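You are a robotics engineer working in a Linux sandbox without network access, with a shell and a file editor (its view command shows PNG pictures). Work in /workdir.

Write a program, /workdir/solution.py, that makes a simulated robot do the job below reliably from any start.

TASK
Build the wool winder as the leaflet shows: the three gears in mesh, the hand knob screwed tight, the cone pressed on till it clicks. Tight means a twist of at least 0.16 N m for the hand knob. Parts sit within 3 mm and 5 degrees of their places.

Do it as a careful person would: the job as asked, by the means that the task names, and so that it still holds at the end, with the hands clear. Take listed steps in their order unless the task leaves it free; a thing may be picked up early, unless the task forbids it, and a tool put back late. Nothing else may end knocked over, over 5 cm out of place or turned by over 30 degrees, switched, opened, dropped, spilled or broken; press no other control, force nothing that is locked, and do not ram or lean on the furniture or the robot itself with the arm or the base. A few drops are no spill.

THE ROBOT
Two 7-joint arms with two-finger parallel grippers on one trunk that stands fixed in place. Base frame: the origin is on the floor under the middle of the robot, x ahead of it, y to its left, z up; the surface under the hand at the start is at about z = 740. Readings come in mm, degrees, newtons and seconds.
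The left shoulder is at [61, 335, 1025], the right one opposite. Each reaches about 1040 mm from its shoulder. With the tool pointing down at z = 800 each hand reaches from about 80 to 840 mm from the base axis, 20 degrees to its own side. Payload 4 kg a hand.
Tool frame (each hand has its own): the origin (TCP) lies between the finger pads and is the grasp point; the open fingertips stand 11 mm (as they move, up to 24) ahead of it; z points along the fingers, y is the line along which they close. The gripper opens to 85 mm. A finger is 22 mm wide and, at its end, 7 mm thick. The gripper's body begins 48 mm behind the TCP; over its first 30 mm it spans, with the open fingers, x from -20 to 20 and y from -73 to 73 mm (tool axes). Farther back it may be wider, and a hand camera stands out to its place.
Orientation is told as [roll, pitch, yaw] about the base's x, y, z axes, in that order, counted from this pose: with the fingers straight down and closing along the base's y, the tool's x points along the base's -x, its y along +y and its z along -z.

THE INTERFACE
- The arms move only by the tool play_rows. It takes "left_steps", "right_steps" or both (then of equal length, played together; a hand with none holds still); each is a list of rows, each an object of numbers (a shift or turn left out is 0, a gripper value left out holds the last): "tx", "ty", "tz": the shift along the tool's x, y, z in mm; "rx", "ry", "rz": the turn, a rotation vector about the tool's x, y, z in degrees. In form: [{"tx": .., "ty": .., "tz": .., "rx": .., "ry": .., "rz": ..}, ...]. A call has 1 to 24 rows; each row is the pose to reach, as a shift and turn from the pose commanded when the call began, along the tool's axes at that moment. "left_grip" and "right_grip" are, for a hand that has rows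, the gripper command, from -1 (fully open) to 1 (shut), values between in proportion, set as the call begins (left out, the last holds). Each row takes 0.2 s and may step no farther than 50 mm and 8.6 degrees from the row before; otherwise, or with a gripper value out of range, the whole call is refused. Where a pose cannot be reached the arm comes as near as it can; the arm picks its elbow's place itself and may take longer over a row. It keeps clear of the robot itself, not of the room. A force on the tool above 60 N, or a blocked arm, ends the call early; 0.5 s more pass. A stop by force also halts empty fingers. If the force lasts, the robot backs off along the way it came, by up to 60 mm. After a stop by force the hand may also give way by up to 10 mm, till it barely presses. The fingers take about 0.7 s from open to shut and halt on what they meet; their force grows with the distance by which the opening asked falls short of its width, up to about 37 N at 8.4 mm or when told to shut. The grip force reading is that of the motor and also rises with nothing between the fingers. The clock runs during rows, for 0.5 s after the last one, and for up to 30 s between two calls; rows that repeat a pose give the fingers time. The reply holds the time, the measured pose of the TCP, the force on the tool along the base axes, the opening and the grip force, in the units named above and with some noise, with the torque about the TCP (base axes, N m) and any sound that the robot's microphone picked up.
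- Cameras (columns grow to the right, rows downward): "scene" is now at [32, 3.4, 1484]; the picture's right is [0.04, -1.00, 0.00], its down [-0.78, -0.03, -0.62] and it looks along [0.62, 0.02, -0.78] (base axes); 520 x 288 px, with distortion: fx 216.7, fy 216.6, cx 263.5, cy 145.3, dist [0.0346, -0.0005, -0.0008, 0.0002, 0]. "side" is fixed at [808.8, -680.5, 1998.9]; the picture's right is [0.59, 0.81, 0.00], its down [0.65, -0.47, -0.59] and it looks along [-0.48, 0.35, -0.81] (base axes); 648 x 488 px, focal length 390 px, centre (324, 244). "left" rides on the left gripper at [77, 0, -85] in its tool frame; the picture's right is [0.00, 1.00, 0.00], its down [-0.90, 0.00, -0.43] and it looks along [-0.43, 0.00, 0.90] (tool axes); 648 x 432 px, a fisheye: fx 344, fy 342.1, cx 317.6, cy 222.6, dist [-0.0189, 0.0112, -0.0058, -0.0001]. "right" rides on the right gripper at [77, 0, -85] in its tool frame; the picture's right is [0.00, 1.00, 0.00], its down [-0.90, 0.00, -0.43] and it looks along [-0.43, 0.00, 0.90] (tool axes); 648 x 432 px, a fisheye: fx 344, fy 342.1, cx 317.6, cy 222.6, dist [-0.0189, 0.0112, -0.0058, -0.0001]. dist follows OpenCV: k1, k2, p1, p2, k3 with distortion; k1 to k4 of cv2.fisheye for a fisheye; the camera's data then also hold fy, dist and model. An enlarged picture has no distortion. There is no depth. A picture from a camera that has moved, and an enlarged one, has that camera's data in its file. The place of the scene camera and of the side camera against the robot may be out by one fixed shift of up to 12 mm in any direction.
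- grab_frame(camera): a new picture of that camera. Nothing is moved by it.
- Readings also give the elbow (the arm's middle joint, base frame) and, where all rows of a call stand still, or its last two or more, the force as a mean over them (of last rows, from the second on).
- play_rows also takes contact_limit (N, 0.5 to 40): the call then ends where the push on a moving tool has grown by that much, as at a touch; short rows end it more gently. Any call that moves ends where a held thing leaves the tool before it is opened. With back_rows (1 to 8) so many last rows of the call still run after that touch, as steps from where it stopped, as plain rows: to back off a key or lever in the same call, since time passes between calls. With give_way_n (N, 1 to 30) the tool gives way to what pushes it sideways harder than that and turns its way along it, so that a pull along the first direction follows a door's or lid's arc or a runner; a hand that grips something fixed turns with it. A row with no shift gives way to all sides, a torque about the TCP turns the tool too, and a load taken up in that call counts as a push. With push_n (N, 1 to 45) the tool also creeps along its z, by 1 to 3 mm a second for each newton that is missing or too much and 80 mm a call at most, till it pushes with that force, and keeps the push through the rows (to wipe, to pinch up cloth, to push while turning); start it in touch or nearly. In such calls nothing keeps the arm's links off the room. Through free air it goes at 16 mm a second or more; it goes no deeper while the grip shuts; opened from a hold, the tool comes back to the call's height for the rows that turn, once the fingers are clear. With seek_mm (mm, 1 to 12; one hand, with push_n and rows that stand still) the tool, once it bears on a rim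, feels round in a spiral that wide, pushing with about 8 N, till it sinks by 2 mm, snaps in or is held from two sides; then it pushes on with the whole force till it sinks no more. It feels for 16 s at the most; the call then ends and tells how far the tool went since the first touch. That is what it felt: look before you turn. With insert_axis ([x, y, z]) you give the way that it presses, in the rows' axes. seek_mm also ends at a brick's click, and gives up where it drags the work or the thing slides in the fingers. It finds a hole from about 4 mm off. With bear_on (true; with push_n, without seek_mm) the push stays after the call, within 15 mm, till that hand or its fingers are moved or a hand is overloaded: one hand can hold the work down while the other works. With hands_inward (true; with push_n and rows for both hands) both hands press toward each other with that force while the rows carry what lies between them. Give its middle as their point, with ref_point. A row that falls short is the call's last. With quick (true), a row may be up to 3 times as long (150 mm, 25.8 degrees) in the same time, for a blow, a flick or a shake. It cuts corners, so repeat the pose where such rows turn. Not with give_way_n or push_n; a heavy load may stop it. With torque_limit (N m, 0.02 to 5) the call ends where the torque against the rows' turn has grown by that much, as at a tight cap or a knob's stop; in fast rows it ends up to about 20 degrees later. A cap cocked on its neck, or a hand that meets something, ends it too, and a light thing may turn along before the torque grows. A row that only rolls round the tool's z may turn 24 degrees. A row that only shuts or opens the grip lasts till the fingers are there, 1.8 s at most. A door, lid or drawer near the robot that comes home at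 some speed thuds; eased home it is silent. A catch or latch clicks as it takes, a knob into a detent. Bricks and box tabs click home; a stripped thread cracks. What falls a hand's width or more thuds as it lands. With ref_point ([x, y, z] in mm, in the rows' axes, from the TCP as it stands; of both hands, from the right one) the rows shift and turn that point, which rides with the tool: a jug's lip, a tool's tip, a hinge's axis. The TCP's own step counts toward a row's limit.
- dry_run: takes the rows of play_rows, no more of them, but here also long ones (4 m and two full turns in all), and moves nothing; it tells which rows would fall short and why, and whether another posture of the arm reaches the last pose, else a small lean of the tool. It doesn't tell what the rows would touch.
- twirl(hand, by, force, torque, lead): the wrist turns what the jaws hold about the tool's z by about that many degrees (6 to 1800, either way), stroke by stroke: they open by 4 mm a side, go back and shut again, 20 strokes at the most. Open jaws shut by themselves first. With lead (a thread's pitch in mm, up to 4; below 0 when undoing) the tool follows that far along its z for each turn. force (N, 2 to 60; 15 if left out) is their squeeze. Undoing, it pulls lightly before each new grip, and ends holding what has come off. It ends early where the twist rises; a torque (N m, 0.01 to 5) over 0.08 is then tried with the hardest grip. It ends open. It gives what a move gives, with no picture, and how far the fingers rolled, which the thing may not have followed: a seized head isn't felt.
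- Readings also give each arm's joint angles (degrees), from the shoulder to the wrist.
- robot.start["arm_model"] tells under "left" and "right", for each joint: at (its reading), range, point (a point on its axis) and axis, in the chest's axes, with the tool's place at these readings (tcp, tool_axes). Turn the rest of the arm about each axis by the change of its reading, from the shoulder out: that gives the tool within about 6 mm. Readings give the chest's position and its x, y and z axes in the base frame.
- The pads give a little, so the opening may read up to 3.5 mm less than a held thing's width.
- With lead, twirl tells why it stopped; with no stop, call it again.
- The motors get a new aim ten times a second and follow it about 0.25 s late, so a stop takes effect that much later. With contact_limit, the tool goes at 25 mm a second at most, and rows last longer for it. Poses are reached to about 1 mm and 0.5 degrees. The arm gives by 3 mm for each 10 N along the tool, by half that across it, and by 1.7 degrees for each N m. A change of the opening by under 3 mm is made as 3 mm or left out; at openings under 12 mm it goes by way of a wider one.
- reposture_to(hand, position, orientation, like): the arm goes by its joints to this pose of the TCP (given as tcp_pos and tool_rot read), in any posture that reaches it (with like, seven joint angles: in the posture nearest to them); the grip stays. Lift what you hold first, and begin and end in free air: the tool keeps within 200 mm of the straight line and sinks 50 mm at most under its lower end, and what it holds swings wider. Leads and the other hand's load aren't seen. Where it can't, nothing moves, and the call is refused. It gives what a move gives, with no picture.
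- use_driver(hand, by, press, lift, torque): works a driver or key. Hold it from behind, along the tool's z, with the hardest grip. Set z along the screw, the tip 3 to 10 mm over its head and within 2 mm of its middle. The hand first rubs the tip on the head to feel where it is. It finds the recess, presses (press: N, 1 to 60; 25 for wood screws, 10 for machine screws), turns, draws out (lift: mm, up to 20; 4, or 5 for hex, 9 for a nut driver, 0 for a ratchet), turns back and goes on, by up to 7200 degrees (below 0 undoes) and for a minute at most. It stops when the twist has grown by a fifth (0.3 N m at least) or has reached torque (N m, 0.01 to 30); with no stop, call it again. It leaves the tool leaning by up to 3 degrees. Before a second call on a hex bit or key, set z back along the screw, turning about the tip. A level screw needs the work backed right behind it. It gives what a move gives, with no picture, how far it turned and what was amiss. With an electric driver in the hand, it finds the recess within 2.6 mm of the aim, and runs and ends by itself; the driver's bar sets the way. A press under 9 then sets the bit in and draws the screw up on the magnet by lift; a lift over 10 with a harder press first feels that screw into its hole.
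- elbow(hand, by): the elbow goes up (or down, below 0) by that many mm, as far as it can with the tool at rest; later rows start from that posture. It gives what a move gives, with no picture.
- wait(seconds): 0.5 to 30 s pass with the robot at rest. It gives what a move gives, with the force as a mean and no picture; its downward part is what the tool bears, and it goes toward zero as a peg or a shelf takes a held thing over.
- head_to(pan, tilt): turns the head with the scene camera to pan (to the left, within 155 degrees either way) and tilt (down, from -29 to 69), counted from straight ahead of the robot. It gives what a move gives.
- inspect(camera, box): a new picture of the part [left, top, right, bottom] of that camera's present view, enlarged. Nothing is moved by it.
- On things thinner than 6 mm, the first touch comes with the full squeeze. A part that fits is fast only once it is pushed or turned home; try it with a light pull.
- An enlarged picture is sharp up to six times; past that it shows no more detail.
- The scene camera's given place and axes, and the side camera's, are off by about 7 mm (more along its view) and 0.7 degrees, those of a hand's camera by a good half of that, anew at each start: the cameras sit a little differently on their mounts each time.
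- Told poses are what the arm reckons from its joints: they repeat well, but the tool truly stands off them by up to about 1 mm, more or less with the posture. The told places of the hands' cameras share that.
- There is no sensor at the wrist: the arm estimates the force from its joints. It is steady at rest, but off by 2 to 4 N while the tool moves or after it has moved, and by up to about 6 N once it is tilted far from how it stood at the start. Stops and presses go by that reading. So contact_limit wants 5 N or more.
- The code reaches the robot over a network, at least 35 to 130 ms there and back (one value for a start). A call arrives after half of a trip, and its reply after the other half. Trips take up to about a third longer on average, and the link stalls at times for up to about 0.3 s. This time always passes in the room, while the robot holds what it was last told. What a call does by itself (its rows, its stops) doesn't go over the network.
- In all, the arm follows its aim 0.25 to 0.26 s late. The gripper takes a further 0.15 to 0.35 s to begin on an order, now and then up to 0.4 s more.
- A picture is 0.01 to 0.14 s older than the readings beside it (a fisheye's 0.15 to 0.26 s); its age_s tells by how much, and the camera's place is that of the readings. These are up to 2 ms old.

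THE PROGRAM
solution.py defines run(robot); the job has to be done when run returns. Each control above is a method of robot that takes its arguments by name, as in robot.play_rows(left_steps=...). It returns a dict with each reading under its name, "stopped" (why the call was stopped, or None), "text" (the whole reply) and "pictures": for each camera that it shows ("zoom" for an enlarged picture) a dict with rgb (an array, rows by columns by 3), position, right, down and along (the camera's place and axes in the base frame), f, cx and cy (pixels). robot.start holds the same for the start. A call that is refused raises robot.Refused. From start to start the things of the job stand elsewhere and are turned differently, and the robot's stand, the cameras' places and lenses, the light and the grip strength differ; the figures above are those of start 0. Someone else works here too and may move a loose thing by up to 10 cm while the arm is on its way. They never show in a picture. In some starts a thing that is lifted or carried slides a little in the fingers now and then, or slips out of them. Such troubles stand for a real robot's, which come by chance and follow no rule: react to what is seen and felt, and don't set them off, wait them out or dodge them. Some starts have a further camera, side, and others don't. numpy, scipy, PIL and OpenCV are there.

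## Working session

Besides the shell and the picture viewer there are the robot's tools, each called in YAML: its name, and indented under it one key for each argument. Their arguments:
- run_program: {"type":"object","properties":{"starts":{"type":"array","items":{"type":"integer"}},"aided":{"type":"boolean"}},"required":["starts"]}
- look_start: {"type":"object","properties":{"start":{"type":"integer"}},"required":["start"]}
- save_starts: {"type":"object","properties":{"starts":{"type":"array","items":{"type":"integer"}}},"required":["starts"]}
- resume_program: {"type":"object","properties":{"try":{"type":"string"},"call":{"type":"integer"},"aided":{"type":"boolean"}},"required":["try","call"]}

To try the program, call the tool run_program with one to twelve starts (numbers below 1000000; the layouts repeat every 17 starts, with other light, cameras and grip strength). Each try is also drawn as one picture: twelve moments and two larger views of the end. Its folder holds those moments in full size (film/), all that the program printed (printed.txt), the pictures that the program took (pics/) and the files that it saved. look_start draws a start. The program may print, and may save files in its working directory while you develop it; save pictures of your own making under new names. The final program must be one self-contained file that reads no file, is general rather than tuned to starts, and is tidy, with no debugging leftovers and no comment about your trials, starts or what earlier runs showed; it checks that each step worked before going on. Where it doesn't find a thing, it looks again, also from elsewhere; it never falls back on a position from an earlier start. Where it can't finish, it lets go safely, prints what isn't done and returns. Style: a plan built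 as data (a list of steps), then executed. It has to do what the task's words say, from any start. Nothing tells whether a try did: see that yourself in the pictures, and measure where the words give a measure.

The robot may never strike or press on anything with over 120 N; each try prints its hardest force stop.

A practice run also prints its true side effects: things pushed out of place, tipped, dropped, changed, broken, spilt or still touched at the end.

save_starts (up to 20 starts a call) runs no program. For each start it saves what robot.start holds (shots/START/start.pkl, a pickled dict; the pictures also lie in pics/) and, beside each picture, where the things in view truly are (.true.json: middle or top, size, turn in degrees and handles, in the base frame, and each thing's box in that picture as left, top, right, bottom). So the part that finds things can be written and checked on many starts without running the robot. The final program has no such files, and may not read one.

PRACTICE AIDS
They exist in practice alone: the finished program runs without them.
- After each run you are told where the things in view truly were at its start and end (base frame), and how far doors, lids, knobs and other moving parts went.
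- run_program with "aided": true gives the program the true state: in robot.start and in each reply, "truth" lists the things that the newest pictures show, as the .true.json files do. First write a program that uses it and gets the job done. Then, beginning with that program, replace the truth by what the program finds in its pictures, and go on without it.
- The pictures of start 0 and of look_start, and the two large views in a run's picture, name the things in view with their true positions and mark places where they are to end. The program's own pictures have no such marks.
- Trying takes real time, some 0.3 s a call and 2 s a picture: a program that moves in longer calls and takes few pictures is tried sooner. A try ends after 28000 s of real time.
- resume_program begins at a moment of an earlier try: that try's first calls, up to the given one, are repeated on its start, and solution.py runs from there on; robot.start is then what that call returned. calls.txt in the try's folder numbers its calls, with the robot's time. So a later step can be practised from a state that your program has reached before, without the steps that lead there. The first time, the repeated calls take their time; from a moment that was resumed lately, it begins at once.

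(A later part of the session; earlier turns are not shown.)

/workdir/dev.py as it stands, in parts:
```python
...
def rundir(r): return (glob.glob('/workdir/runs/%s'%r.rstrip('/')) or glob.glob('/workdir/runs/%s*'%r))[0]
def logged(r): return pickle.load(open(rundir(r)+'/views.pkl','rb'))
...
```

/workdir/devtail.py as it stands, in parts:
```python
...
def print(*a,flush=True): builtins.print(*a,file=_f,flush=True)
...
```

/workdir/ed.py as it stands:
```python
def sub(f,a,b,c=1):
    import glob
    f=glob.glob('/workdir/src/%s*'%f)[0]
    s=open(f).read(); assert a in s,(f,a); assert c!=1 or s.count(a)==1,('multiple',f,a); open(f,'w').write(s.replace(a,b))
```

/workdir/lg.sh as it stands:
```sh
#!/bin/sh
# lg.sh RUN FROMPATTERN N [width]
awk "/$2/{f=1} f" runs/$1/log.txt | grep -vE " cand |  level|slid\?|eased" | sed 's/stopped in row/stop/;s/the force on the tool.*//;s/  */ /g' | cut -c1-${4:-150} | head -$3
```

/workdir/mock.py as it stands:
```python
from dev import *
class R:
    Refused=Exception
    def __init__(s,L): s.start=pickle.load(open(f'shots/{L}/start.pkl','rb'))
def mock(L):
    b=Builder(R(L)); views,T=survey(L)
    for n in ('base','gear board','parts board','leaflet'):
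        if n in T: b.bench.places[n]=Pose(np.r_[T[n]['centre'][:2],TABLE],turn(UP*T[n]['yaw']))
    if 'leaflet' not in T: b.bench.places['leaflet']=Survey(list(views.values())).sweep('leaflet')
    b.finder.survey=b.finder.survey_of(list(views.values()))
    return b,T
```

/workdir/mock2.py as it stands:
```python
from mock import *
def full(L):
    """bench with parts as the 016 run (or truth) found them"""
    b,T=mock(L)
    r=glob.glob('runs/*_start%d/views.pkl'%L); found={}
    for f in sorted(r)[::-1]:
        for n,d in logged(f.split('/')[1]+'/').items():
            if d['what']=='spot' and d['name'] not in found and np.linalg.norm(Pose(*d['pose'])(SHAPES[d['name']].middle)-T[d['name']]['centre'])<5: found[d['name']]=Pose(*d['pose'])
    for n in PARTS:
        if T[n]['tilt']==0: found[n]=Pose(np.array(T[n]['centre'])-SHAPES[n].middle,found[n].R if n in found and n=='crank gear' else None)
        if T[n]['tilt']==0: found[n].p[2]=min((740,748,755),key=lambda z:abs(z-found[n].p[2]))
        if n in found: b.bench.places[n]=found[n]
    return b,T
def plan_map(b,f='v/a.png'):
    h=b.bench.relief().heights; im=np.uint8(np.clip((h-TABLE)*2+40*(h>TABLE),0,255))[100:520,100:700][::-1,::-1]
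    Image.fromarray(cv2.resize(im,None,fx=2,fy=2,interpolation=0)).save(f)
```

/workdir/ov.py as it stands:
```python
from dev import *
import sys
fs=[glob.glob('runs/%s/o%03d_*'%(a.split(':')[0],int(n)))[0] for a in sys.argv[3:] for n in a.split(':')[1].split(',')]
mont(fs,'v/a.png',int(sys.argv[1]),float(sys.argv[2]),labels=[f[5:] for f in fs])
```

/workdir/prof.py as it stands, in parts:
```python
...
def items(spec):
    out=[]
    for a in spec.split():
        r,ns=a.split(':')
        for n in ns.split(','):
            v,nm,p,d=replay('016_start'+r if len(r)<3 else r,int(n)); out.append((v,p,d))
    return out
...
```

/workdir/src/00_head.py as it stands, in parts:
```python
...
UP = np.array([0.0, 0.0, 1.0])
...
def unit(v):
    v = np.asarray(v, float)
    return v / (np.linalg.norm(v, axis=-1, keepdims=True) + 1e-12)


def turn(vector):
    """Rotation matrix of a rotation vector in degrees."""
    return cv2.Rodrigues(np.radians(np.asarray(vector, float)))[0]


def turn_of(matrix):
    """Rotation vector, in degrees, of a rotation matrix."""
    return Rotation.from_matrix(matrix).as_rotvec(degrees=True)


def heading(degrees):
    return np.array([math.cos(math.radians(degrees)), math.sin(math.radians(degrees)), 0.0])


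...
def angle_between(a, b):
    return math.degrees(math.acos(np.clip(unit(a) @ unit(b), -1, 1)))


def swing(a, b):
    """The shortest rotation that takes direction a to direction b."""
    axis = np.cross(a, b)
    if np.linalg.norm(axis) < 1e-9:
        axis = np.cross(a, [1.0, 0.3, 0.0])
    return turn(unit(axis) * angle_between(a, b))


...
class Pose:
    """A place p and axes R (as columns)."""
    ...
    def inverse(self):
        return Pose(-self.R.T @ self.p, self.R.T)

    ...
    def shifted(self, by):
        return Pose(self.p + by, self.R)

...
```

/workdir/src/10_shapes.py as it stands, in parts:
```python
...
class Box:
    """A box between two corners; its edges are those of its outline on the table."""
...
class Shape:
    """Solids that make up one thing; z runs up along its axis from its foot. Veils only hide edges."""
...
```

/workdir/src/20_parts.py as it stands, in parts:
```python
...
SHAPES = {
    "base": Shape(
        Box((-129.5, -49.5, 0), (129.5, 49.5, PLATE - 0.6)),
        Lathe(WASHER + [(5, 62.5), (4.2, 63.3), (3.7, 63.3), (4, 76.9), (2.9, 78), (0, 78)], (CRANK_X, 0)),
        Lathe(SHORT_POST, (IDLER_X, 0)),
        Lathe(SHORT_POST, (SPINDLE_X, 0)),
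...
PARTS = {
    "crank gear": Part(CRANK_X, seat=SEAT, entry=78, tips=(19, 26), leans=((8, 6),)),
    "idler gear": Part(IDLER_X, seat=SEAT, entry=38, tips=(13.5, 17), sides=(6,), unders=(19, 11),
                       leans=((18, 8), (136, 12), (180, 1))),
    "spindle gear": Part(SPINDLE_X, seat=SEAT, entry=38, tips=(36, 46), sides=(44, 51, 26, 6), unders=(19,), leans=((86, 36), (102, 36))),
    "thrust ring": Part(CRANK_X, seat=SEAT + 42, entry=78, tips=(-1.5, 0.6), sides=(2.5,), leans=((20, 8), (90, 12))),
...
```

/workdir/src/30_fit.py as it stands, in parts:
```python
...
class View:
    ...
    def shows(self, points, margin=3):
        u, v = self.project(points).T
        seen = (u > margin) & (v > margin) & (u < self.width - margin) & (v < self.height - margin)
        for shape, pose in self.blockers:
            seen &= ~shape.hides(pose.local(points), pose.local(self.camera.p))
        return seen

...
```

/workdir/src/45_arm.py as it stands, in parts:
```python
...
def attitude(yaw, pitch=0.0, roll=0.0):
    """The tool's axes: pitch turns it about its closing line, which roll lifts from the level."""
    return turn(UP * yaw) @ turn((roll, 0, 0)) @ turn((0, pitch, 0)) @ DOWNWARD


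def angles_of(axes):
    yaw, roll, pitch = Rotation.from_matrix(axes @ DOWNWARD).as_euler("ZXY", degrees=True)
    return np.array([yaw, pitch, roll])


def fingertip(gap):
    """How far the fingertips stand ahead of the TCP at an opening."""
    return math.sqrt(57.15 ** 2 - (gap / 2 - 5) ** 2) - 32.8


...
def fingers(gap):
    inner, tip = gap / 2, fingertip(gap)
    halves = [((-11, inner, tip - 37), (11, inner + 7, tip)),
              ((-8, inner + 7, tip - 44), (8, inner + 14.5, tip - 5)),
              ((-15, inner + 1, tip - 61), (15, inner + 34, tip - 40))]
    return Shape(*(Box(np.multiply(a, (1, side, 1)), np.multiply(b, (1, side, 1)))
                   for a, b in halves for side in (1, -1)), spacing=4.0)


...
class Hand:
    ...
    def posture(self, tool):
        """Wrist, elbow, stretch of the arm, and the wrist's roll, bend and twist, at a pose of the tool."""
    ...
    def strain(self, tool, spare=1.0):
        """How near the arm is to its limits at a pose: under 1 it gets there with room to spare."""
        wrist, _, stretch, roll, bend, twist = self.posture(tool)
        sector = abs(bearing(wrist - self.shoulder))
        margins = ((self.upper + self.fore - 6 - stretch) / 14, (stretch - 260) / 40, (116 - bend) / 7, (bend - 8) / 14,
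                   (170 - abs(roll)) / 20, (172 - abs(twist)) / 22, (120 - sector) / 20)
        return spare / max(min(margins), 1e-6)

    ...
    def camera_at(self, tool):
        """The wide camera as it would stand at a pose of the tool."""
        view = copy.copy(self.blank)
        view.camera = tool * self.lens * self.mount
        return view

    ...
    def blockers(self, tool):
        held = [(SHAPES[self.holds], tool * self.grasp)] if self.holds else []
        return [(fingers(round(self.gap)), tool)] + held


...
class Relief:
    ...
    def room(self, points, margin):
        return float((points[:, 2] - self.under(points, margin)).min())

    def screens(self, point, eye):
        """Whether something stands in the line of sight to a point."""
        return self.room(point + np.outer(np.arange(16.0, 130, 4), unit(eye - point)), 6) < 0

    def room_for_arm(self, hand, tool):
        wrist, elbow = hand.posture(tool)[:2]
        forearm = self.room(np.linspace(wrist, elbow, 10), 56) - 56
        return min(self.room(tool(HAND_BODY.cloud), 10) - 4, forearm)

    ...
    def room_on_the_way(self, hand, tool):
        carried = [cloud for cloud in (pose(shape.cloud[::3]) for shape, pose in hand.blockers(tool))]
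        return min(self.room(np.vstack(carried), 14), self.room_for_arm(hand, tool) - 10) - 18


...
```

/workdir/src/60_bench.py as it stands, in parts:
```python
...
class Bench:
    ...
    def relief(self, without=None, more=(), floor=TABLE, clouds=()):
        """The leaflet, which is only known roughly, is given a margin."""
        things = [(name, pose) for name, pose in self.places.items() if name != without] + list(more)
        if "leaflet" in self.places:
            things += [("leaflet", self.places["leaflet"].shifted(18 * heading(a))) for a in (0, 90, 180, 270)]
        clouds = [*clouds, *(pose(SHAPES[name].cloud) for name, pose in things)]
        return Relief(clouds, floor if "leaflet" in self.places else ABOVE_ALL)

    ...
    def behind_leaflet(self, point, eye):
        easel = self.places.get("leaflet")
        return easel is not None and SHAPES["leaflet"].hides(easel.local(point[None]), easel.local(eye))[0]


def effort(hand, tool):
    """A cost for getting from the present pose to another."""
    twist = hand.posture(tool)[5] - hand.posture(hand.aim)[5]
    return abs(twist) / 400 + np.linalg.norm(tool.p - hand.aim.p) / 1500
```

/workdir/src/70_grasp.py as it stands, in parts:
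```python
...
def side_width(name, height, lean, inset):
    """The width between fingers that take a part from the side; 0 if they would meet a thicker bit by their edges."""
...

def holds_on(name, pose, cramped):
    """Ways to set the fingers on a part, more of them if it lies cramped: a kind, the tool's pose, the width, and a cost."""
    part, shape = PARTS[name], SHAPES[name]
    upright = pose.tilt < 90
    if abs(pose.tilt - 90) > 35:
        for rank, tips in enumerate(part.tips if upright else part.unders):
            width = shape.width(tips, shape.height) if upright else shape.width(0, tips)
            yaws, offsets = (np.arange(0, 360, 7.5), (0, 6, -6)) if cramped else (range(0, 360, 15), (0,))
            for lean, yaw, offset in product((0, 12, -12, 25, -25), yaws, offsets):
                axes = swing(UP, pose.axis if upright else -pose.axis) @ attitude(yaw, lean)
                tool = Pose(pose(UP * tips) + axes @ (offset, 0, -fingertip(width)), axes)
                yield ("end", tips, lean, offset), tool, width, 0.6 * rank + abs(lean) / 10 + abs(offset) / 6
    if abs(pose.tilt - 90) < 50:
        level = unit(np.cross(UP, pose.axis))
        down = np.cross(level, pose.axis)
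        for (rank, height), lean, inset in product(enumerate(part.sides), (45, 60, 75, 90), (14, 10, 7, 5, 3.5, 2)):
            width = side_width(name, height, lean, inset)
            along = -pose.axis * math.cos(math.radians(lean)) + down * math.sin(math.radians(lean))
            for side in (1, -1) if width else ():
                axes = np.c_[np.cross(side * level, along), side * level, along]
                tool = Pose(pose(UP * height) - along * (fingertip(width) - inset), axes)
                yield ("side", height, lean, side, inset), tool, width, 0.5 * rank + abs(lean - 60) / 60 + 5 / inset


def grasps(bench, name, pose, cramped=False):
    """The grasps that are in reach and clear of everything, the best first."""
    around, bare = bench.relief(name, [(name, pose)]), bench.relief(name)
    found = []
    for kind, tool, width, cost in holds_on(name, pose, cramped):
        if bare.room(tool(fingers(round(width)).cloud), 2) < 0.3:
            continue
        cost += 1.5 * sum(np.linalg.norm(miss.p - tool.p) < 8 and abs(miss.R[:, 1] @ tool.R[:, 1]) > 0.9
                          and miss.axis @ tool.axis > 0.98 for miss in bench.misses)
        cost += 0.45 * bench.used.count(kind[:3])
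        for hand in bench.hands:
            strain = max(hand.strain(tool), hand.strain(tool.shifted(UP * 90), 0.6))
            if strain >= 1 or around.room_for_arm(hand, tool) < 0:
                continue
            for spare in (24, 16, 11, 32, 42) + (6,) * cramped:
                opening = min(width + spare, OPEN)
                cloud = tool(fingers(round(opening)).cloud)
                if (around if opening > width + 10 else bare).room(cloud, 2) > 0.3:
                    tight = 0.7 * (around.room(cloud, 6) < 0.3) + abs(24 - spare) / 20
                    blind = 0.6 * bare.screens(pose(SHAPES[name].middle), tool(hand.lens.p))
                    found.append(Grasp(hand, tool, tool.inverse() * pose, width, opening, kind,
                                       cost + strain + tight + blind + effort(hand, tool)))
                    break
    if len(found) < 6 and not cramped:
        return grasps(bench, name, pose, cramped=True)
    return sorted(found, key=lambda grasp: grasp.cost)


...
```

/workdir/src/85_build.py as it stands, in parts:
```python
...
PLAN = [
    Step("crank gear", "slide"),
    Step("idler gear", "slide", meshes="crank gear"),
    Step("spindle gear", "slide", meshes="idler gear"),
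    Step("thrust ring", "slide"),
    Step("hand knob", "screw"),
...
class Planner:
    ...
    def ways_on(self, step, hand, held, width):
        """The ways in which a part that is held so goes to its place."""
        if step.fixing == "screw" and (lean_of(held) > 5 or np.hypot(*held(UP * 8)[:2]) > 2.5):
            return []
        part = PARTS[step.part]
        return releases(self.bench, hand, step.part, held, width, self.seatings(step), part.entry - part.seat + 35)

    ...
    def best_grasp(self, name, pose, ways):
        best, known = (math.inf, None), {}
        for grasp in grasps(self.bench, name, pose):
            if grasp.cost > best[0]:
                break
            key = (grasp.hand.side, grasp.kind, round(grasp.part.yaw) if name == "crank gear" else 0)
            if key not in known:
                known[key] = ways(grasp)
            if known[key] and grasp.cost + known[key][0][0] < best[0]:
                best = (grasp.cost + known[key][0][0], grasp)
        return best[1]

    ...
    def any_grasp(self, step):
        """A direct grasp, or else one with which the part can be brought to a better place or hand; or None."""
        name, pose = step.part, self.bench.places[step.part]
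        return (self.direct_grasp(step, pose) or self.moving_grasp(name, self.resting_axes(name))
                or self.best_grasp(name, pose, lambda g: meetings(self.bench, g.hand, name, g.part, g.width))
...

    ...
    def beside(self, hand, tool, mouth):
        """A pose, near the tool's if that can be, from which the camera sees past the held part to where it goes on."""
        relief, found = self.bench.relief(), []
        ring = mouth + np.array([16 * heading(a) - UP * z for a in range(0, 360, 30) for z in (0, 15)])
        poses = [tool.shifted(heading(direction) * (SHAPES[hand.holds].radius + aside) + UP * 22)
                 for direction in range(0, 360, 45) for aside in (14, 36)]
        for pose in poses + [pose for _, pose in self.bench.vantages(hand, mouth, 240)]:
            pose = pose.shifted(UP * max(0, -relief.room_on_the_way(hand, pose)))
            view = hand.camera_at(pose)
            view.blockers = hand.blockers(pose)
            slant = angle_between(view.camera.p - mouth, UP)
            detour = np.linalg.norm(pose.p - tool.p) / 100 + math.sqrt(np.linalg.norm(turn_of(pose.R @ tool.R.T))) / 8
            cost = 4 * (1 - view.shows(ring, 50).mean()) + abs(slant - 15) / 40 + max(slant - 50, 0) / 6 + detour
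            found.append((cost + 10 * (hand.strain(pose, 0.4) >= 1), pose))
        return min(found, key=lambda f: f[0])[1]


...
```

```bash
cd /workdir; ./lg.sh 022_start55 "platter: in place" 45 170; ./lg.sh 022_start71 "winding cone: in place" 22 170
```

```text
platter: in place
#268 c253 t688 grasp winding cone right ('side', 45, 60, -1, 10) [-23.19 -32.86 -0. ] 56.34 1.34 None 
#271 c256 t699 confirm winding cone [ 592.32 -280.88 766.31] 93.37 [ 0.03 4.33 -1.05] 0.65 |err [-2. 2. -0.] tilt 93
#274 c259 t704 confirm winding cone [ 592.12 -280.68 766.42] 93.44 [-0.2 0.2 0.12] 0.68 |err [-2. 2. -0.] tilt 93
#275 c260 t707 gap 33.1 32.34 [ 0.5 -0.51 -0.18] 
#276 c262 t709 held [-38.35 1.02 35.86] [0.22 0.61 0.38] [0. 0.27 0.01] 0.68 33.1 20.11 
#277 c262 t709 posture right [26.1, 36.7, 5.1, 124.2, 103.8, 20.8, 34.3] 117.13 -9.91 
DROP winding cone [ 560. -225. 853.]
winding cone: the right hand was stopped on its way: dropped
#285 c269 t720 spot winding cone 0.51 [ 648. -168. 795.] [ 630.24 -164.42 757.4 ] 91.95 0.55 |err [-1. 1. 1.] tilt 93
#286 c269 t720 grasp winding cone right ('side', 45, 90, -1, 5) [-18.5 -1.95 -0. ] 48.0 3.37 None 
#289 c271 t727 confirm winding cone [ 673.14 -178.23 759.05] 93.05 [0.25 0.45 0.12] 0.6 |err [-0. 1. 1.] tilt 93
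#292 c274 t732 confirm winding cone [ 672.99 -177.52 758.98] 93.06 [-0.15 0.71 -0.07] 0.51 |err [-1. 2. 1.] tilt 93
#293 c275 t735 gap 33.1 32.0 [ 0. -0.59 -0.24] 
#295 c277 t736 held [-44.14 1.08 17.08] [ 0.26 0.61 -1.3 ] [ 0. -0.39 -0.03] 0.53 33.1 12.18 
#296 c282 t752 base [577.87 -85. 740.18] 2.6 [-0.92 -0.39 0.18] 0.14 |err [-2. 0. 0.] tilt 0
#297 c282 t752 posture right [73.1, 74.0, 26.5, 81.3, 63.0, 76.5, -146.5] 174.94 5.46 
#298 c285 t757 find base [578.79 -82.74 740. ] 2.22 0.39 |err [-1. 2. 0.] tilt 0
winding cone: the base did not show where it had been
#299 c287 t763 base [576.97 -83.26 740.05] 1.44 [-1.83 -0.51 0.05] 0.15 |err [-3. 2. 0.] tilt 0
#300 c287 t763 posture right [73.9, 74.3, 27.8, 81.0, 61.7, 75.9, -145.5] 179.63 6.13 
#301 c291 t769 find base [578.44 -83.1 740. ] 1.91 0.44 |err [-2. 2. -0.] tilt 0
winding cone: the base did not show where it had been
#302 c293 t775 base [577.17 -83.45 740.12] 2.14 [-1.27 -0.35 0.12] 0.11 |err [-3. 2. 0.] tilt 0
#303 c293 t775 posture right [76.1, 75.7, 32.6, 80.4, 57.4, 73.3, -142.9] 196.2 8.26 
#304 c297 t783 find base [578.54 -83.22 740. ] 1.76 0.4 |err [-1. 2. -0.] tilt 0
winding cone: the base did not show where it had been
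#305 c299 t791 held [-44.54 0.17 16.98] [-0.02 0.1 -0.07] [ 0. 0. -0.05] 0.58 33.1 13.28 
#306 c301 t796 put down winding cone None [525.57 11.38 758.38] 90.64 [-1.5 -0.8 6.1] 
#309 c306 t802 confirm winding cone [525.44 10.68 759.34] 93.11 [-0.21 -0.82 0.96] 0.59 |err [1. 1. 1.] tilt 93
#310 c306 t802 grasp winding cone left ('side', 45, 75, -1, 10) [-139.47 -18.11 0. ] 56.34 1.78 None 
#313 c311 t821 confirm winding cone [525.08 10.74 759.03] 93.03 [-0.36 0.06 -0.31] 0.59 |err [0. 1. 1.] tilt 93
#316 c314 t826 confirm winding cone [524.79 10.84 758.83] 93.01 [-0.28 0.1 -0.19] 0.66 |err [-0. 1. 0.] tilt 93
#317 c315 t828 gap 33.1 32.34 [ 1.07 -0.35 0.73] 
#318 c317 t830 held [-43.83 -1.23 26.36] [0.13 0.26 0.26] [-0.02 0.04 -0.08] 0.65 33.1 16.58 
#319 c317 t830 posture left [28.9, 56.5, 16.9, 65.9, -31.4, 71.7, -45.6] 110.03 22.2 
#320 c321 t842 base [577.99 -83.14 740.15] 0.99 [-0.56 0.08 0.15] 0.42 |err [-2. 2. 0.] tilt 0
#321 c322 t842 held [-43.5 0.79 26.11] [-0. 0.18 0.02] [-0. -0.1 -0.01] 0.64 33.1 16.41 
#322 c325 t845 held [-43.5 0.55 25.91] [-0.08 0.01 -0.12] [-0.01 -0.06 -0.04] 0.64 33.1 16.39 
#323 c326 t848 lower 2.68 [0.8 0.8 0.2] 33.1 stop 11 (left hand): 
#324 c327 t850 push 12 2.5 [622.48 -83.21 807.5 ] [-2.1 3.5 11.4] 33.1 
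#325 c328 t852 push 18 2.42 [622.52 -83.75 807.42] [-4.4 3.9 17.8] 33.1 
#326 c329 t854 push 24 2.2 [622.53 -84.49 807.2 ] [-6.2 5.1 24.3] 33.1 
 ! play_rows ['heard: snap']
#327 c330 t857 push 30 1.43 [622. -84.97 806.43] [-7.7 7.9 30.5] 33.1 
winding cone: in place
#255 c266 t710 grasp yarn guide right ('side', 70.5, 60, -1, 7) [ 75.5 -25.97 0. ] 45.95 1.72 None 
#258 c269 t723 confirm yarn guide [ 611.16 -420.97 746.92] 86.45 [-0.15 -0.36 -0.51] 0.82 |err [ 1. -0. 0.] tilt 86
#261 c272 t728 confirm yarn guide [ 611.05 -421.4 746.9 ] 86.49 [-0.11 -0.43 -0.02] 0.83 |err [ 1. -1. 0.] tilt 86
#262 c273 t731 gap 22.1 21.95 [-1.1 -0.4 0.73] 
#263 c275 t733 held [-61.24 -1.16 53.26] [ 0.19 -0.27 -0.19] [ 0.33 -0.04 0.57] 0.76 22.1 16.48 
#264 c275 t733 posture right [-14.6, 56.3, 32.3, 77.2, -53.5, 74.2, -41.7] 171.3 31.14 
#265 c279 t742 base [590.71 -67.5 740.06] 154.2 [-2.32 1.46 0.06] 0.14 |err [-0. 1. 0.] tilt 0
#266 c279 t742 posture right [75.7, 66.5, 31.1, 62.4, 26.0, 82.5, -120.6] 142.89 18.56 
#267 c282 t747 find base [592.32 -67.79 740. ] 154.16 0.36 |err [1. 1. 0.] tilt 0
yarn guide: the base did not show where it had been
#268 c284 t752 base [591.61 -66.9 740.15] 155.0 [-0.71 0.89 0.15] 0.3 |err [1. 2. 0.] tilt 0
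#269 c285 t752 held [-62.25 -1.32 52.15] [ 0.15 0.42 -0. ] [-0.11 0.06 -0.2 ] 0.79 22.1 17.77 
#270 c288 t756 held [-62.31 -0.98 51.83] [ 0.01 0.06 -0. ] [-0.01 -0.02 -0.02] 0.79 22.1 18.14 
#271 c289 t759 lower 0.09 [0.3 1.7 5.7] 22.1 None 
#272 c292 t764 posture right [77.8, 62.2, 31.0, 69.7, 27.3, 80.6, -122.4] 154.92 20.13 
#273 c294 t768 base [592.92 -68.47 739.91] 154.87 [ 1.31 -1.57 -0.09] 0.51 |err [ 2. 1. -0.] tilt 0
#274 c294 t768 POST yarn guide [-1.19 0.72 0.09] 0.33 -210.93 0.83 1 |err [1. 1. 1.] tilt 0
yarn guide: in place
VERDICT {'crank gear': np.float64(1.0), 'idler gear': np.float64(1.0), 'spindle gear': np.float64(1.6), 'thrust ring': np.float64(1.1), 'hand knob': np.float64(1.0), 'pla
CPU 82 s, calls 297, t 775, rss 389 MB
```

```bash
cd /workdir; python3 ov.py 3 0.62 022_start55:296,298,320 022_start71:265,268,273
```

```text
(no output)
```

View /workdir/v/a.png

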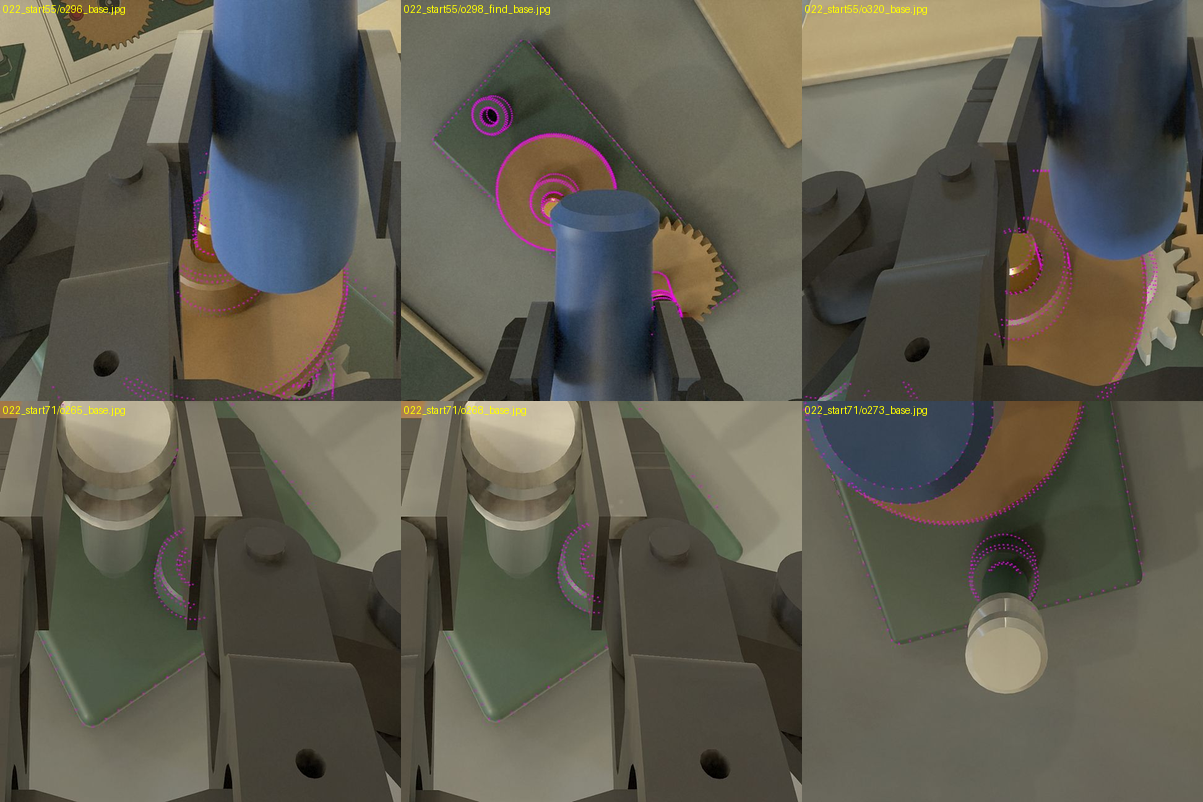

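```bash
cd /workdir; ./lg.sh 022_start61 "DROP winding" 9 170; ./lg.sh 022_start77 "DROP winding" 9 170; for r in 61 77; do awk '/DROP winding/{f=1} f' runs/022_start$r/log.txt | grep " spot " | sed 's/^#\([0-9]*\).*/\1/' | head -3 | tr '\n' ','; echo; done; grep -h " base \[" runs/020_*/log.txt runs/022_*/log.txt | sed 's/.*\] \([0-9.]*\) *|err.*/\1/' | sort -n | awk '{a[NR]=$1} END{for(i=1;i<=30;i++) printf a[i]" "; print "..", a[int(NR/2)], NR}'
```

```text
DROP winding cone [673. 84. 861.]
winding cone: the left hand was stopped on its way: dropped
#352 c344 t929 spot winding cone 0.55 [864. 120. 795.] [899.66 100.88 757.45] 93.47 0.57 |err [-1. -0. 1.] tilt 93
winding cone: no way to take it was found
#360 c347 t934 spot winding cone 0.51 [892. 124. 795.] [899.39 100.76 758.24] 94.14 0.59 |err [-2. -0. 2.] tilt 93
winding cone: no way to take it was found
#361 c347 t934 posture left [25.4, 50.4, 31.5, 51.8, -35.5, 54.7, 23.4] 115.31 27.71 
#369 c350 t940 spot winding cone 0.51 [892. 124. 795.] [899.3 100.75 758.05] 93.99 0.59 |err [-2. -0. 2.] tilt 93
winding cone: no way to take it was found
DROP winding cone [587. -11. 946.]
winding cone: the right hand was stopped on its way: dropped
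#371 c305 t798 spot winding cone 0.5 [592. -68. 764.] [580.87 -39.74 773.2 ] 70.36 0.58 |err [-0. 0. 1.] tilt 70
winding cone: no way to take it was found
#386 c308 t806 spot winding cone 0.51 [592. -48. 795.] [580.59 -39.64 773.71] 69.96 0.54 |err [-0. 0. 2.] tilt 70
winding cone: no way to take it was found
#401 c312 t818 spot winding cone 0.51 [600. -68. 795.] [581.09 -40.23 774.55] 66.66 0.4 |err [ 0. -0. 3.] tilt 70
winding cone: no way to take it was found
#416 c315 t826 spot winding cone 0.51 [592. -72. 795.] [580.79 -40.2 773.28] 71.37 0.4 |err [-0. -0. 1.] tilt 70
352,360,369,
371,386,401,
#2 #2 #2 #2 #267 #298 #3 #3 #3 #301 #304 #4 0.11 0.14 0.14 0.15 0.26 0.27 0.28 0.3 0.3 0.3 0.3 0.31 0.31 0.31 0.31 0.32 0.32 0.32 .. 0.45 319
```

```bash
cd /workdir; python3 ov.py 3 0.62 022_start61:352,360 022_start77:371,386,401; cat >> mock2.py <<'E'
def snap(r,k=-1):
    S=pickle.load(open(rundir(r)+'/snaps.pkl','rb'))[k]; b,T=mock(int(r.split('start')[1])%17); B=b.bench
    B.places={n:Pose(*p) for n,p in S['places'].items()}; B.built=S['built']
    for h,m in zip(B.hands,S['mounts']): h.mount=Pose(*m)
    return b,S
E
cat > t5.py <<'E'
from mock2 import *
for r,n in (('022_start61',352),('022_start77',371)):
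    b,S=snap(r); B=b.bench; name='winding cone'; p=Pose(*logged(r)[n]['pose']); B.places[name]=p
    print(r,p.p,p.axis)
    around,bare=B.relief(name,[(name,p)]),B.relief(name)
    for kind,tool,w,c in holds_on(name,p,False):
        if kind[-1] in (14,5,2) and kind[2] in (45,75,90): print(kind,'%.1f'%bare.room(tool(fingers(round(w)).cloud),2),[('%.1f'%h.strain(tool),'%.0f'%around.room_for_arm(h,tool)) for h in B.hands])
E
python3 t5.py | awk 'NR%2==1 || /022/' | head -70
```

```text
022_start61 [898.67 145.79 760.17] [ 0.02 -1.   -0.06]
('side', 45, 45, -1, 14) -0.0 [('1000000.0', '-1'), ('1000000.0', '-1')]
('side', 45, 45, -1, 5) 5.9 [('1000000.0', '5'), ('1000000.0', '5')]
('side', 45, 45, -1, 2) 7.9 [('1000000.0', '7'), ('1000000.0', '7')]
('side', 45, 75, -1, 14) 0.7 [('1000000.0', '32'), ('1000000.0', '32')]
('side', 45, 75, -1, 5) 9.2 [('1000000.0', '40'), ('1000000.0', '40')]
('side', 45, 75, -1, 2) 12.1 [('1000000.0', '43'), ('1000000.0', '43')]
('side', 45, 90, -1, 14) 2.8 [('1000000.0', '36'), ('1000000.0', '36')]
('side', 45, 90, -1, 5) 11.8 [('1000000.0', '45'), ('1000000.0', '45')]
('side', 45, 90, -1, 2) 14.8 [('1000000.0', '48'), ('1000000.0', '48')]
('side', 58, 45, -1, 14) -0.9 [('1000000.0', '-2'), ('1000000.0', '-2')]
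('side', 58, 45, -1, 5) 5.1 [('1000000.0', '4'), ('1000000.0', '4')]
('side', 58, 45, -1, 2) 7.1 [('1000000.0', '6'), ('1000000.0', '6')]
('side', 58, 75, -1, 14) -0.1 [('1000000.0', '31'), ('1000000.0', '31')]
('side', 58, 75, -1, 5) 8.5 [('1000000.0', '40'), ('1000000.0', '40')]
('side', 58, 75, -1, 2) 11.3 [('1000000.0', '43'), ('1000000.0', '43')]
('side', 58, 90, -1, 14) 2.0 [('1000000.0', '37'), ('1000000.0', '37')]
('side', 58, 90, -1, 5) 11.0 [('1000000.0', '46'), ('1000000.0', '46')]
('side', 58, 90, -1, 2) 14.0 [('1000000.0', '49'), ('1000000.0', '49')]
('side', 32, 45, -1, 14) 0.7 [('1000000.0', '-0'), ('1000000.0', '-0')]
('side', 32, 45, -1, 5) 6.7 [('1000000.0', '6'), ('1000000.0', '6')]
('side', 32, 45, -1, 2) 8.7 [('1000000.0', '8'), ('1000000.0', '8')]
('side', 32, 75, -1, 14) 1.5 [('1000000.0', '31'), ('1000000.0', '31')]
('side', 32, 75, -1, 5) 10.0 [('1000000.0', '40'), ('1000000.0', '40')]
('side', 32, 75, -1, 2) 12.9 [('1000000.0', '42'), ('1000000.0', '42')]
('side', 32, 90, -1, 14) 3.6 [('1000000.0', '35'), ('1000000.0', '35')]
('side', 32, 90, -1, 5) 12.6 [('1000000.0', '44'), ('1000000.0', '44')]
('side', 32, 90, -1, 2) 15.6 [('1000000.0', '47'), ('1000000.0', '47')]
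022_start77 [597.15 -78.88 758.08] [-0.36  0.87  0.34]
('side', 45, 45, 1, 14) -35.1 [('1.0', '-5'), ('0.5', '-5')]
('side', 45, 45, 1, 5) -27.0 [('0.9', '1'), ('0.5', '1')]
('side', 45, 45, 1, 2) -24.4 [('0.9', '3'), ('0.5', '3')]
('side', 45, 75, 1, 14) -31.8 [('0.2', '11'), ('0.3', '11')]
('side', 45, 75, 1, 5) -22.8 [('0.2', '20'), ('0.3', '20')]
('side', 45, 75, 1, 2) -19.8 [('0.2', '23'), ('0.3', '23')]
('side', 45, 90, 1, 14) -32.2 [('1000000.0', '34'), ('0.3', '34')]
('side', 45, 90, 1, 5) -22.5 [('1000000.0', '43'), ('0.3', '43')]
('side', 45, 90, 1, 2) -19.7 [('1000000.0', '46'), ('0.3', '46')]
('side', 58, 45, 1, 14) -30.8 [('1.0', '-3'), ('0.5', '-3')]
('side', 58, 45, 1, 5) -22.7 [('1.0', '5'), ('0.5', '5')]
('side', 58, 45, 1, 2) -19.9 [('1.0', '8'), ('0.5', '8')]
('side', 58, 75, 1, 14) -28.3 [('0.2', '14'), ('0.3', '14')]
('side', 58, 75, 1, 5) -19.3 [('0.2', '23'), ('0.3', '23')]
('side', 58, 75, 1, 2) -16.0 [('0.2', '26'), ('0.3', '26')]
('side', 58, 90, 1, 14) -30.3 [('4.6', '18'), ('0.3', '18')]
('side', 58, 90, 1, 5) -21.8 [('1000000.0', '38'), ('0.3', '38')]
('side', 58, 90, 1, 2) -19.0 [('1000000.0', '41'), ('0.3', '41')]
('side', 32, 45, 1, 14) -29.6 [('0.9', '-9'), ('0.5', '-9')]
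('side', 32, 45, 1, 5) -25.6 [('0.9', '-1'), ('0.5', '-1')]
('side', 32, 45, 1, 2) -24.1 [('0.9', '2'), ('0.5', '2')]
('side', 32, 75, 1, 14) -34.6 [('0.3', '18'), ('0.3', '18')]
('side', 32, 75, 1, 5) -25.0 [('0.3', '27'), ('0.3', '27')]
('side', 32, 75, 1, 2) -22.0 [('0.3', '30'), ('0.3', '30')]
('side', 32, 90, 1, 14) -31.7 [('1000000.0', '34'), ('0.3', '34')]
('side', 32, 90, 1, 5) -22.6 [('1000000.0', '43'), ('0.3', '43')]
('side', 32, 90, 1, 2) -19.1 [('1000000.0', '46'), ('0.3', '46')]
```

View /workdir/v/a.png

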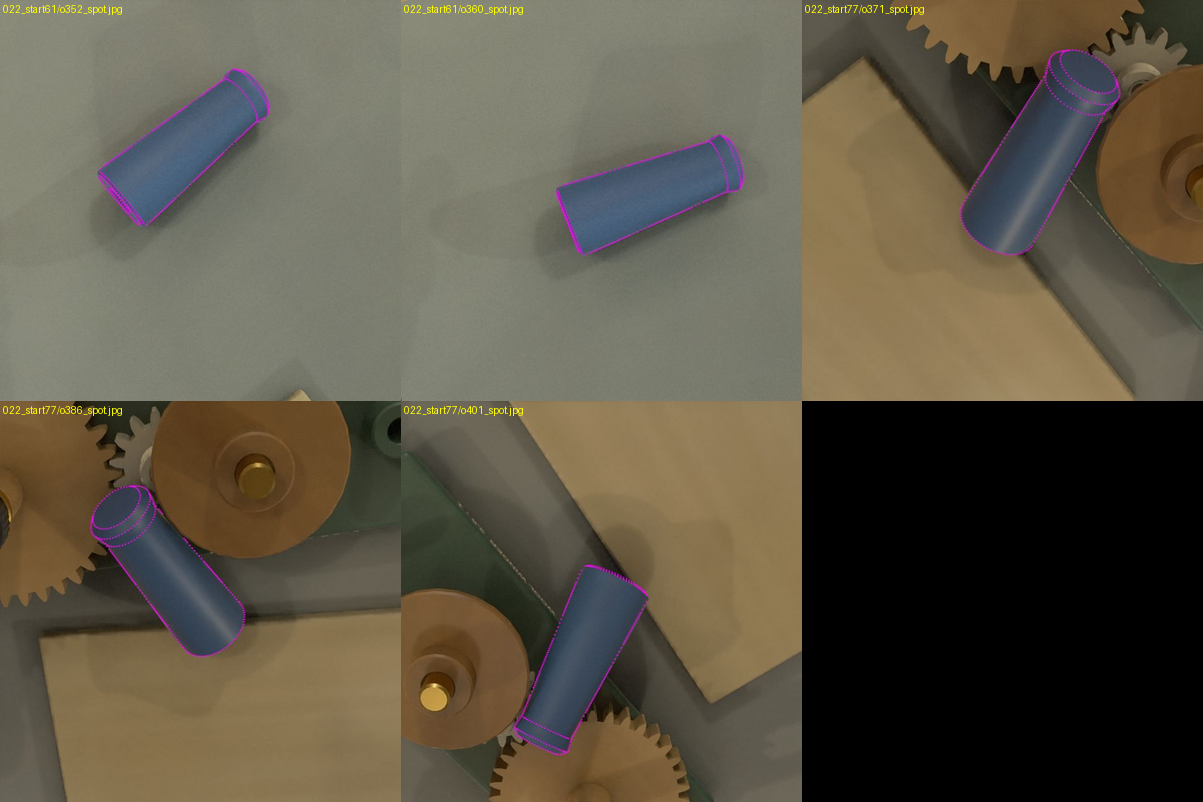

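```bash
cd /workdir; python3 - <<'E'
from ed import sub
s=open('src/70_grasp.py').read()
a=s.index('def holds_on('); b=s.index('def grasps(')
s=s[:a]+'''def end_holds(name, pose, cramped):
    """Ways to set the fingers on the upper end of a part: a kind, the tool's pose, the width, and a cost."""
    part, shape, upright = PARTS[name], SHAPES[name], pose.tilt < 90
    yaws, offsets = (np.arange(0, 360, 7.5), (0, 6, -6)) if cramped else (range(0, 360, 15), (0,))
    for rank, tips in enumerate(part.tips if upright else part.unders):
        width = shape.width(tips, shape.height) if upright else shape.width(0, tips)
        for lean, yaw, offset in product((0, 12, -12, 25, -25), yaws, offsets):
            axes = swing(UP, pose.axis if upright else -pose.axis) @ attitude(yaw, lean)
            tool = Pose(pose(UP * tips) + axes @ (offset, 0, -fingertip(width)), axes)
            yield ("end", tips, lean, offset), tool, width, 0.6 * rank + abs(lean) / 10 + abs(offset) / 6


def side_holds(name, pose, cramped):
    """As end_holds, for a part that lies on its side."""
    costs = {height: 0.5 * rank for rank, height in enumerate(PARTS[name].sides)}
    leans, rolls = (45, 60, 75, 90), (0,)
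    if cramped:
        costs = dict.fromkeys(range(8, round(SHAPES[name].height) - 5, 12), 2.0) | costs
        leans, rolls = leans + (110, 130), (0, 12, -12, 24, -24)
    for height, lean, inset, roll in product(costs, leans, (14, 10, 7, 5, 3.5, 2), rolls):
        width = side_width(name, height, lean, inset)
        level = turn(pose.axis * roll) @ unit(np.cross(UP, pose.axis))
        along = turn(level * -lean) @ -pose.axis
        for side in (1, -1) if width else ():
            axes = np.c_[np.cross(side * level, along), side * level, along]
            tool = Pose(pose(UP * height) - along * (fingertip(width) - inset), axes)
            yield ("side", height, lean, side, inset), tool, width, costs[height] + abs(lean - 60) / 60 + 5 / inset + abs(roll) / 20


'''+s[b:]
s=s.replace('''    found = []
    for kind, tool, width, cost in holds_on(name, pose, cramped):
''','''    holds, found = [], []
    if abs(pose.tilt - 90) > 35:
        holds += end_holds(name, pose, cramped)
    if abs(pose.tilt - 90) < 50:
        holds += side_holds(name, pose, cramped)
    for kind, tool, width, cost in holds:
''')
s=s.replace('''"""The grasps that are in reach and clear of everything, the best first."""''','''"""The grasps that are in reach and clear of everything, the best first; more are tried where there are few."""''')
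open('src/70_grasp.py','w').write(s)
sub('85','''            if grasp.cost > best[0]:
                break''','''            if grasp.cost > best[0] or len(known) > 150:
                break''')
sub('45','''    return Shape(*(Box(np.multiply(a, (1, side, 1)), np.multiply(b, (1, side, 1)))
                   for a, b in halves for side in (1, -1)), spacing=4.0)''','''    return Shape(*(Box(np.multiply(a, (1, side, 1)), np.multiply(b, (1, side, 1))) for a, b in halves for side in (1, -1)),
                 veils=[Box((-20, -50, -78), (20, 50, -46))], spacing=4.0)''')
sub('85','''16 * heading(a) - UP * z for a in range(0, 360, 30) for z in (0, 15)''','''r * heading(a) - UP * z for a in range(0, 360, 30) for r, z in ((8, 0), (16, 15), (32, 15))''')
sub('85','for aside in (14, 36)]','for aside in (14, 36, 65, 95)]')
sub('85','cost = 4 * (1 - view','cost = 8 * (1 - view')
E
cat > t5.py <<'E'
from mock2 import *
for r,n in (('022_start61',352),('022_start77',371)):
    b,S=snap(r); B=b.bench; name='winding cone'; p=Pose(*logged(r)[n]['pose']); B.places[name]=p
    t=time.time(); G=grasps(B,name,p); print(len(G),time.time()-t); g=b.planner.any_grasp(PLAN[6]); print(time.time()-t,g and (g.hand.side,g.kind,angles_of(g.tool.R),g.opening,g.cost))
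lv=np.array([0,1.,0]); ax=np.array([1.,0,0]); lv=unit(np.cross(UP,ax)); print(turn(lv*-60)@-ax, -ax*.5+np.cross(lv,ax)*.866)
for r,k in (('022_start55',5),('022_start71',3)):
    b,S=snap(r,k); B=b.bench
    for h,(holds,g,w,pose) in zip(B.hands,S['hands']):
        if holds:
            h.holds,h.grasp,h.width=holds,Pose(*g),w; h.aim=Pose(*pose); B.link.reading[h.side+'_finger_gap']=w; step=[s for s in PLAN if s.part==holds][0]; part=PARTS[holds]
            seating=min(b.planner.ways_on(step,h,h.grasp,w),key=lambda way: way[0]+effort(h,way[2]))[1]; rise=UP*(part.entry-part.seat)
            tool=seating.shifted(rise)*h.grasp.inverse(); t=time.time(); q=b.planner.beside(h,tool,seating.p+rise); v=h.camera_at(q); v.blockers=h.blockers(q); m=seating.p+rise
            print(holds,q.p-tool.p,np.linalg.norm(turn_of(q.R@tool.R.T)),v.shows(m+np.array([r*heading(a)-UP*15 for a in range(0,360,30) for r in (16,32)]),50).mean(),angle_between(v.camera.p-m,UP),time.time()-t)
E
python3 t5.py
```

```text
0 1.4697017669677734
8.194410800933838 None
305 0.9500489234924316
3.138465642929077 ('right', ('side', 8, 60, -1, 5), array([-67.42, -10.36,  -0.  ]), np.float64(60.27567554544278), np.float64(3.7187074459660443))
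[-0.5   0.   -0.87] [-0.5   0.   -0.87]
winding cone [-113.2    0.    22. ] 0.0 0.5 54.475409199507254 0.37195777893066406
yarn guide [-106.    0.   22.] 0.0 1.0 34.150977239843385 0.2787792682647705
```

```bash
cd /workdir; python3 - <<'E'
from ed import sub
sub('60','''        """Poses of the tool from which its camera looks at a point, the handiest first."""''','''        """Poses of the tool from which its camera looks at a point, past what it may hold, the handiest first."""''')
sub('60','''        sight = turn((6, 0, 0)) @ UP
        for yaw in range(0, 360, 20):
            for pitch in (0, 15, -15, 30, -30):
                axes = attitude(yaw, pitch)
                tool = Pose(point - axes @ hand.lens(sight * distance), axes)
                strain, eye = hand.strain(tool), (tool * hand.lens).p
                if strain < 1 and relief.room_on_the_way(hand, tool) > 0 and not self.behind_leaflet(point, eye):
                    slant = abs(angle_between(eye - point, UP) - 18) / 15
                    stale = 0.8 * sum(np.linalg.norm(eye - former) < 70 for former in self.eyes)
                    found.append((strain + slant + stale + 1.5 * things.screens(point, eye) + effort(hand, tool), tool))
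''','''        sights = [turn((6, askew, 0)) @ UP for askew in ((25, -25) if hand.holds else (0,))]
        for sight, yaw, pitch in product(sights, range(0, 360, 20), (0, 15, -15, 30, -30)):
            axes = attitude(yaw, pitch)
            tool = Pose(point - axes @ hand.lens(sight * distance), axes)
            strain, eye = hand.strain(tool), (tool * hand.lens).p
            if strain < 1 and relief.room_on_the_way(hand, tool) > 0 and not self.behind_leaflet(point, eye):
                slant = abs(angle_between(eye - point, UP) - 18) / 15
                stale = 0.8 * sum(np.linalg.norm(eye - former) < 70 for former in self.eyes)
                found.append((strain + slant + stale + 1.5 * things.screens(point, eye) + effort(hand, tool), tool))
''')
E
cat >> t5.py <<'E'
r,n='022_start61',352
b,S=snap(r); B=b.bench; name='winding cone'; p=Pose(*logged(r)[n]['pose']); B.places[name]=p
around,bare=B.relief(name,[(name,p)]),B.relief(name); h=B.hands[0]; print(h.upper,h.fore,h.wrist,h.shoulder)
for kind,tool,w,c in side_holds(name,p,True):
    if kind[1]==58 and kind[2] in (75,110) and kind[-1]==5: print(kind,angles_of(tool.R),'%.1f'%bare.room(tool(fingers(round(w+11)).cloud),2),'%.1f'%h.strain(tool),np.array(h.posture(tool)[2:]),'%.0f'%around.room_for_arm(h,tool))
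E
python3 t5.py
```

```text
0 1.4296634197235107
8.317515134811401 None
305 0.9413321018218994
2.9093170166015625 ('right', ('side', 8, 60, -1, 5), array([-67.42, -10.36,  -0.  ]), np.float64(60.27567554544278), np.float64(3.7187074459660443))
[-0.5   0.   -0.87] [-0.5   0.   -0.87]
winding cone [-14.42 104.89  58.42] 63.948086634256754 1.0 26.869633758862147 0.3821902275085449
yarn guide [-106.    0.   22.] 0.0 1.0 34.150977239843385 0.28713440895080566
420.7678100805716 314.4756429359832 309.50016155084637 [  62.4  334.9 1024.6]
('side', 58, 75, 1, 5) [-88.74  18.47   0.  ] 9.7 1000000.0 [ 911.18   36.79   97.28 -114.08] 40
('side', 58, 75, -1, 5) [ 91.26 -18.47  -0.  ] 9.7 1000000.0 [911.18  36.79  97.28  65.92] 40
('side', 58, 75, 1, 5) [-89.48  18.55  11.98] 4.0 1000000.0 [ 850.98   41.88   86.87 -119.08] 40
('side', 58, 75, -1, 5) [ 90.52 -18.55 -11.98] 4.0 1000000.0 [850.98  41.88  86.87  60.92] 40
('side', 58, 75, 1, 5) [-88.01  18.55 -11.98] 4.0 1000000.0 [ 971.24   32.7   107.35 -110.26] 40
('side', 58, 75, -1, 5) [ 91.99 -18.55  11.98] 4.0 1000000.0 [971.24  32.7  107.35  69.74] 40
('side', 58, 75, 1, 5) [-90.29  18.8   23.95] -1.1 1000000.0 [ 793.52   48.52   76.29 -125.85] 34
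('side', 58, 75, -1, 5) [ 89.71 -18.8  -23.95] -1.1 1000000.0 [793.52  48.52  76.29  54.15] 34
('side', 58, 75, 1, 5) [-87.2   18.8  -23.95] -1.1 1000000.0 [1028.77   29.25  117.07 -107.29] 34
('side', 58, 75, -1, 5) [ 92.8  -18.8   23.95] -1.1 1000000.0 [1028.77   29.25  117.07   72.71] 34
('side', 58, 110, 1, 5) [-88.74 -16.53  -0.  ] 10.0 1000000.0 [ 850.79    3.83   85.86 -102.34] 34
('side', 58, 110, -1, 5) [91.26 16.53  0.  ] 10.0 1000000.0 [850.79   3.83  85.86  77.66] 34
('side', 58, 110, 1, 5) [-89.48 -16.45  11.98] 4.4 1000000.0 [787.81   6.15  73.67 -99.51] 33
('side', 58, 110, -1, 5) [ 90.52  16.45 -11.98] 4.4 1000000.0 [787.81   6.15  73.67  80.49] 33
('side', 58, 110, 1, 5) [-88.01 -16.45 -11.98] 4.4 1000000.0 [ 913.14    1.17   96.94 -105.51] 33
('side', 58, 110, -1, 5) [91.99 16.45 11.98] 4.4 1000000.0 [913.14   1.17  96.94  74.49] 33
('side', 58, 110, 1, 5) [-90.29 -16.2   23.95] -0.7 6.6 [727.13   8.63  55.69 -97.68] 35
('side', 58, 110, -1, 5) [ 89.71  16.2  -23.95] -0.7 6.6 [727.13   8.63  55.69  82.32] 35
('side', 58, 110, 1, 5) [-87.2  -16.2  -23.95] -0.7 1000000.0 [ 972.5    -1.97  107.08 -109.15] 34
('side', 58, 110, -1, 5) [92.8  16.2  23.95] -0.7 1000000.0 [972.5   -1.97 107.08  70.85] 34
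```

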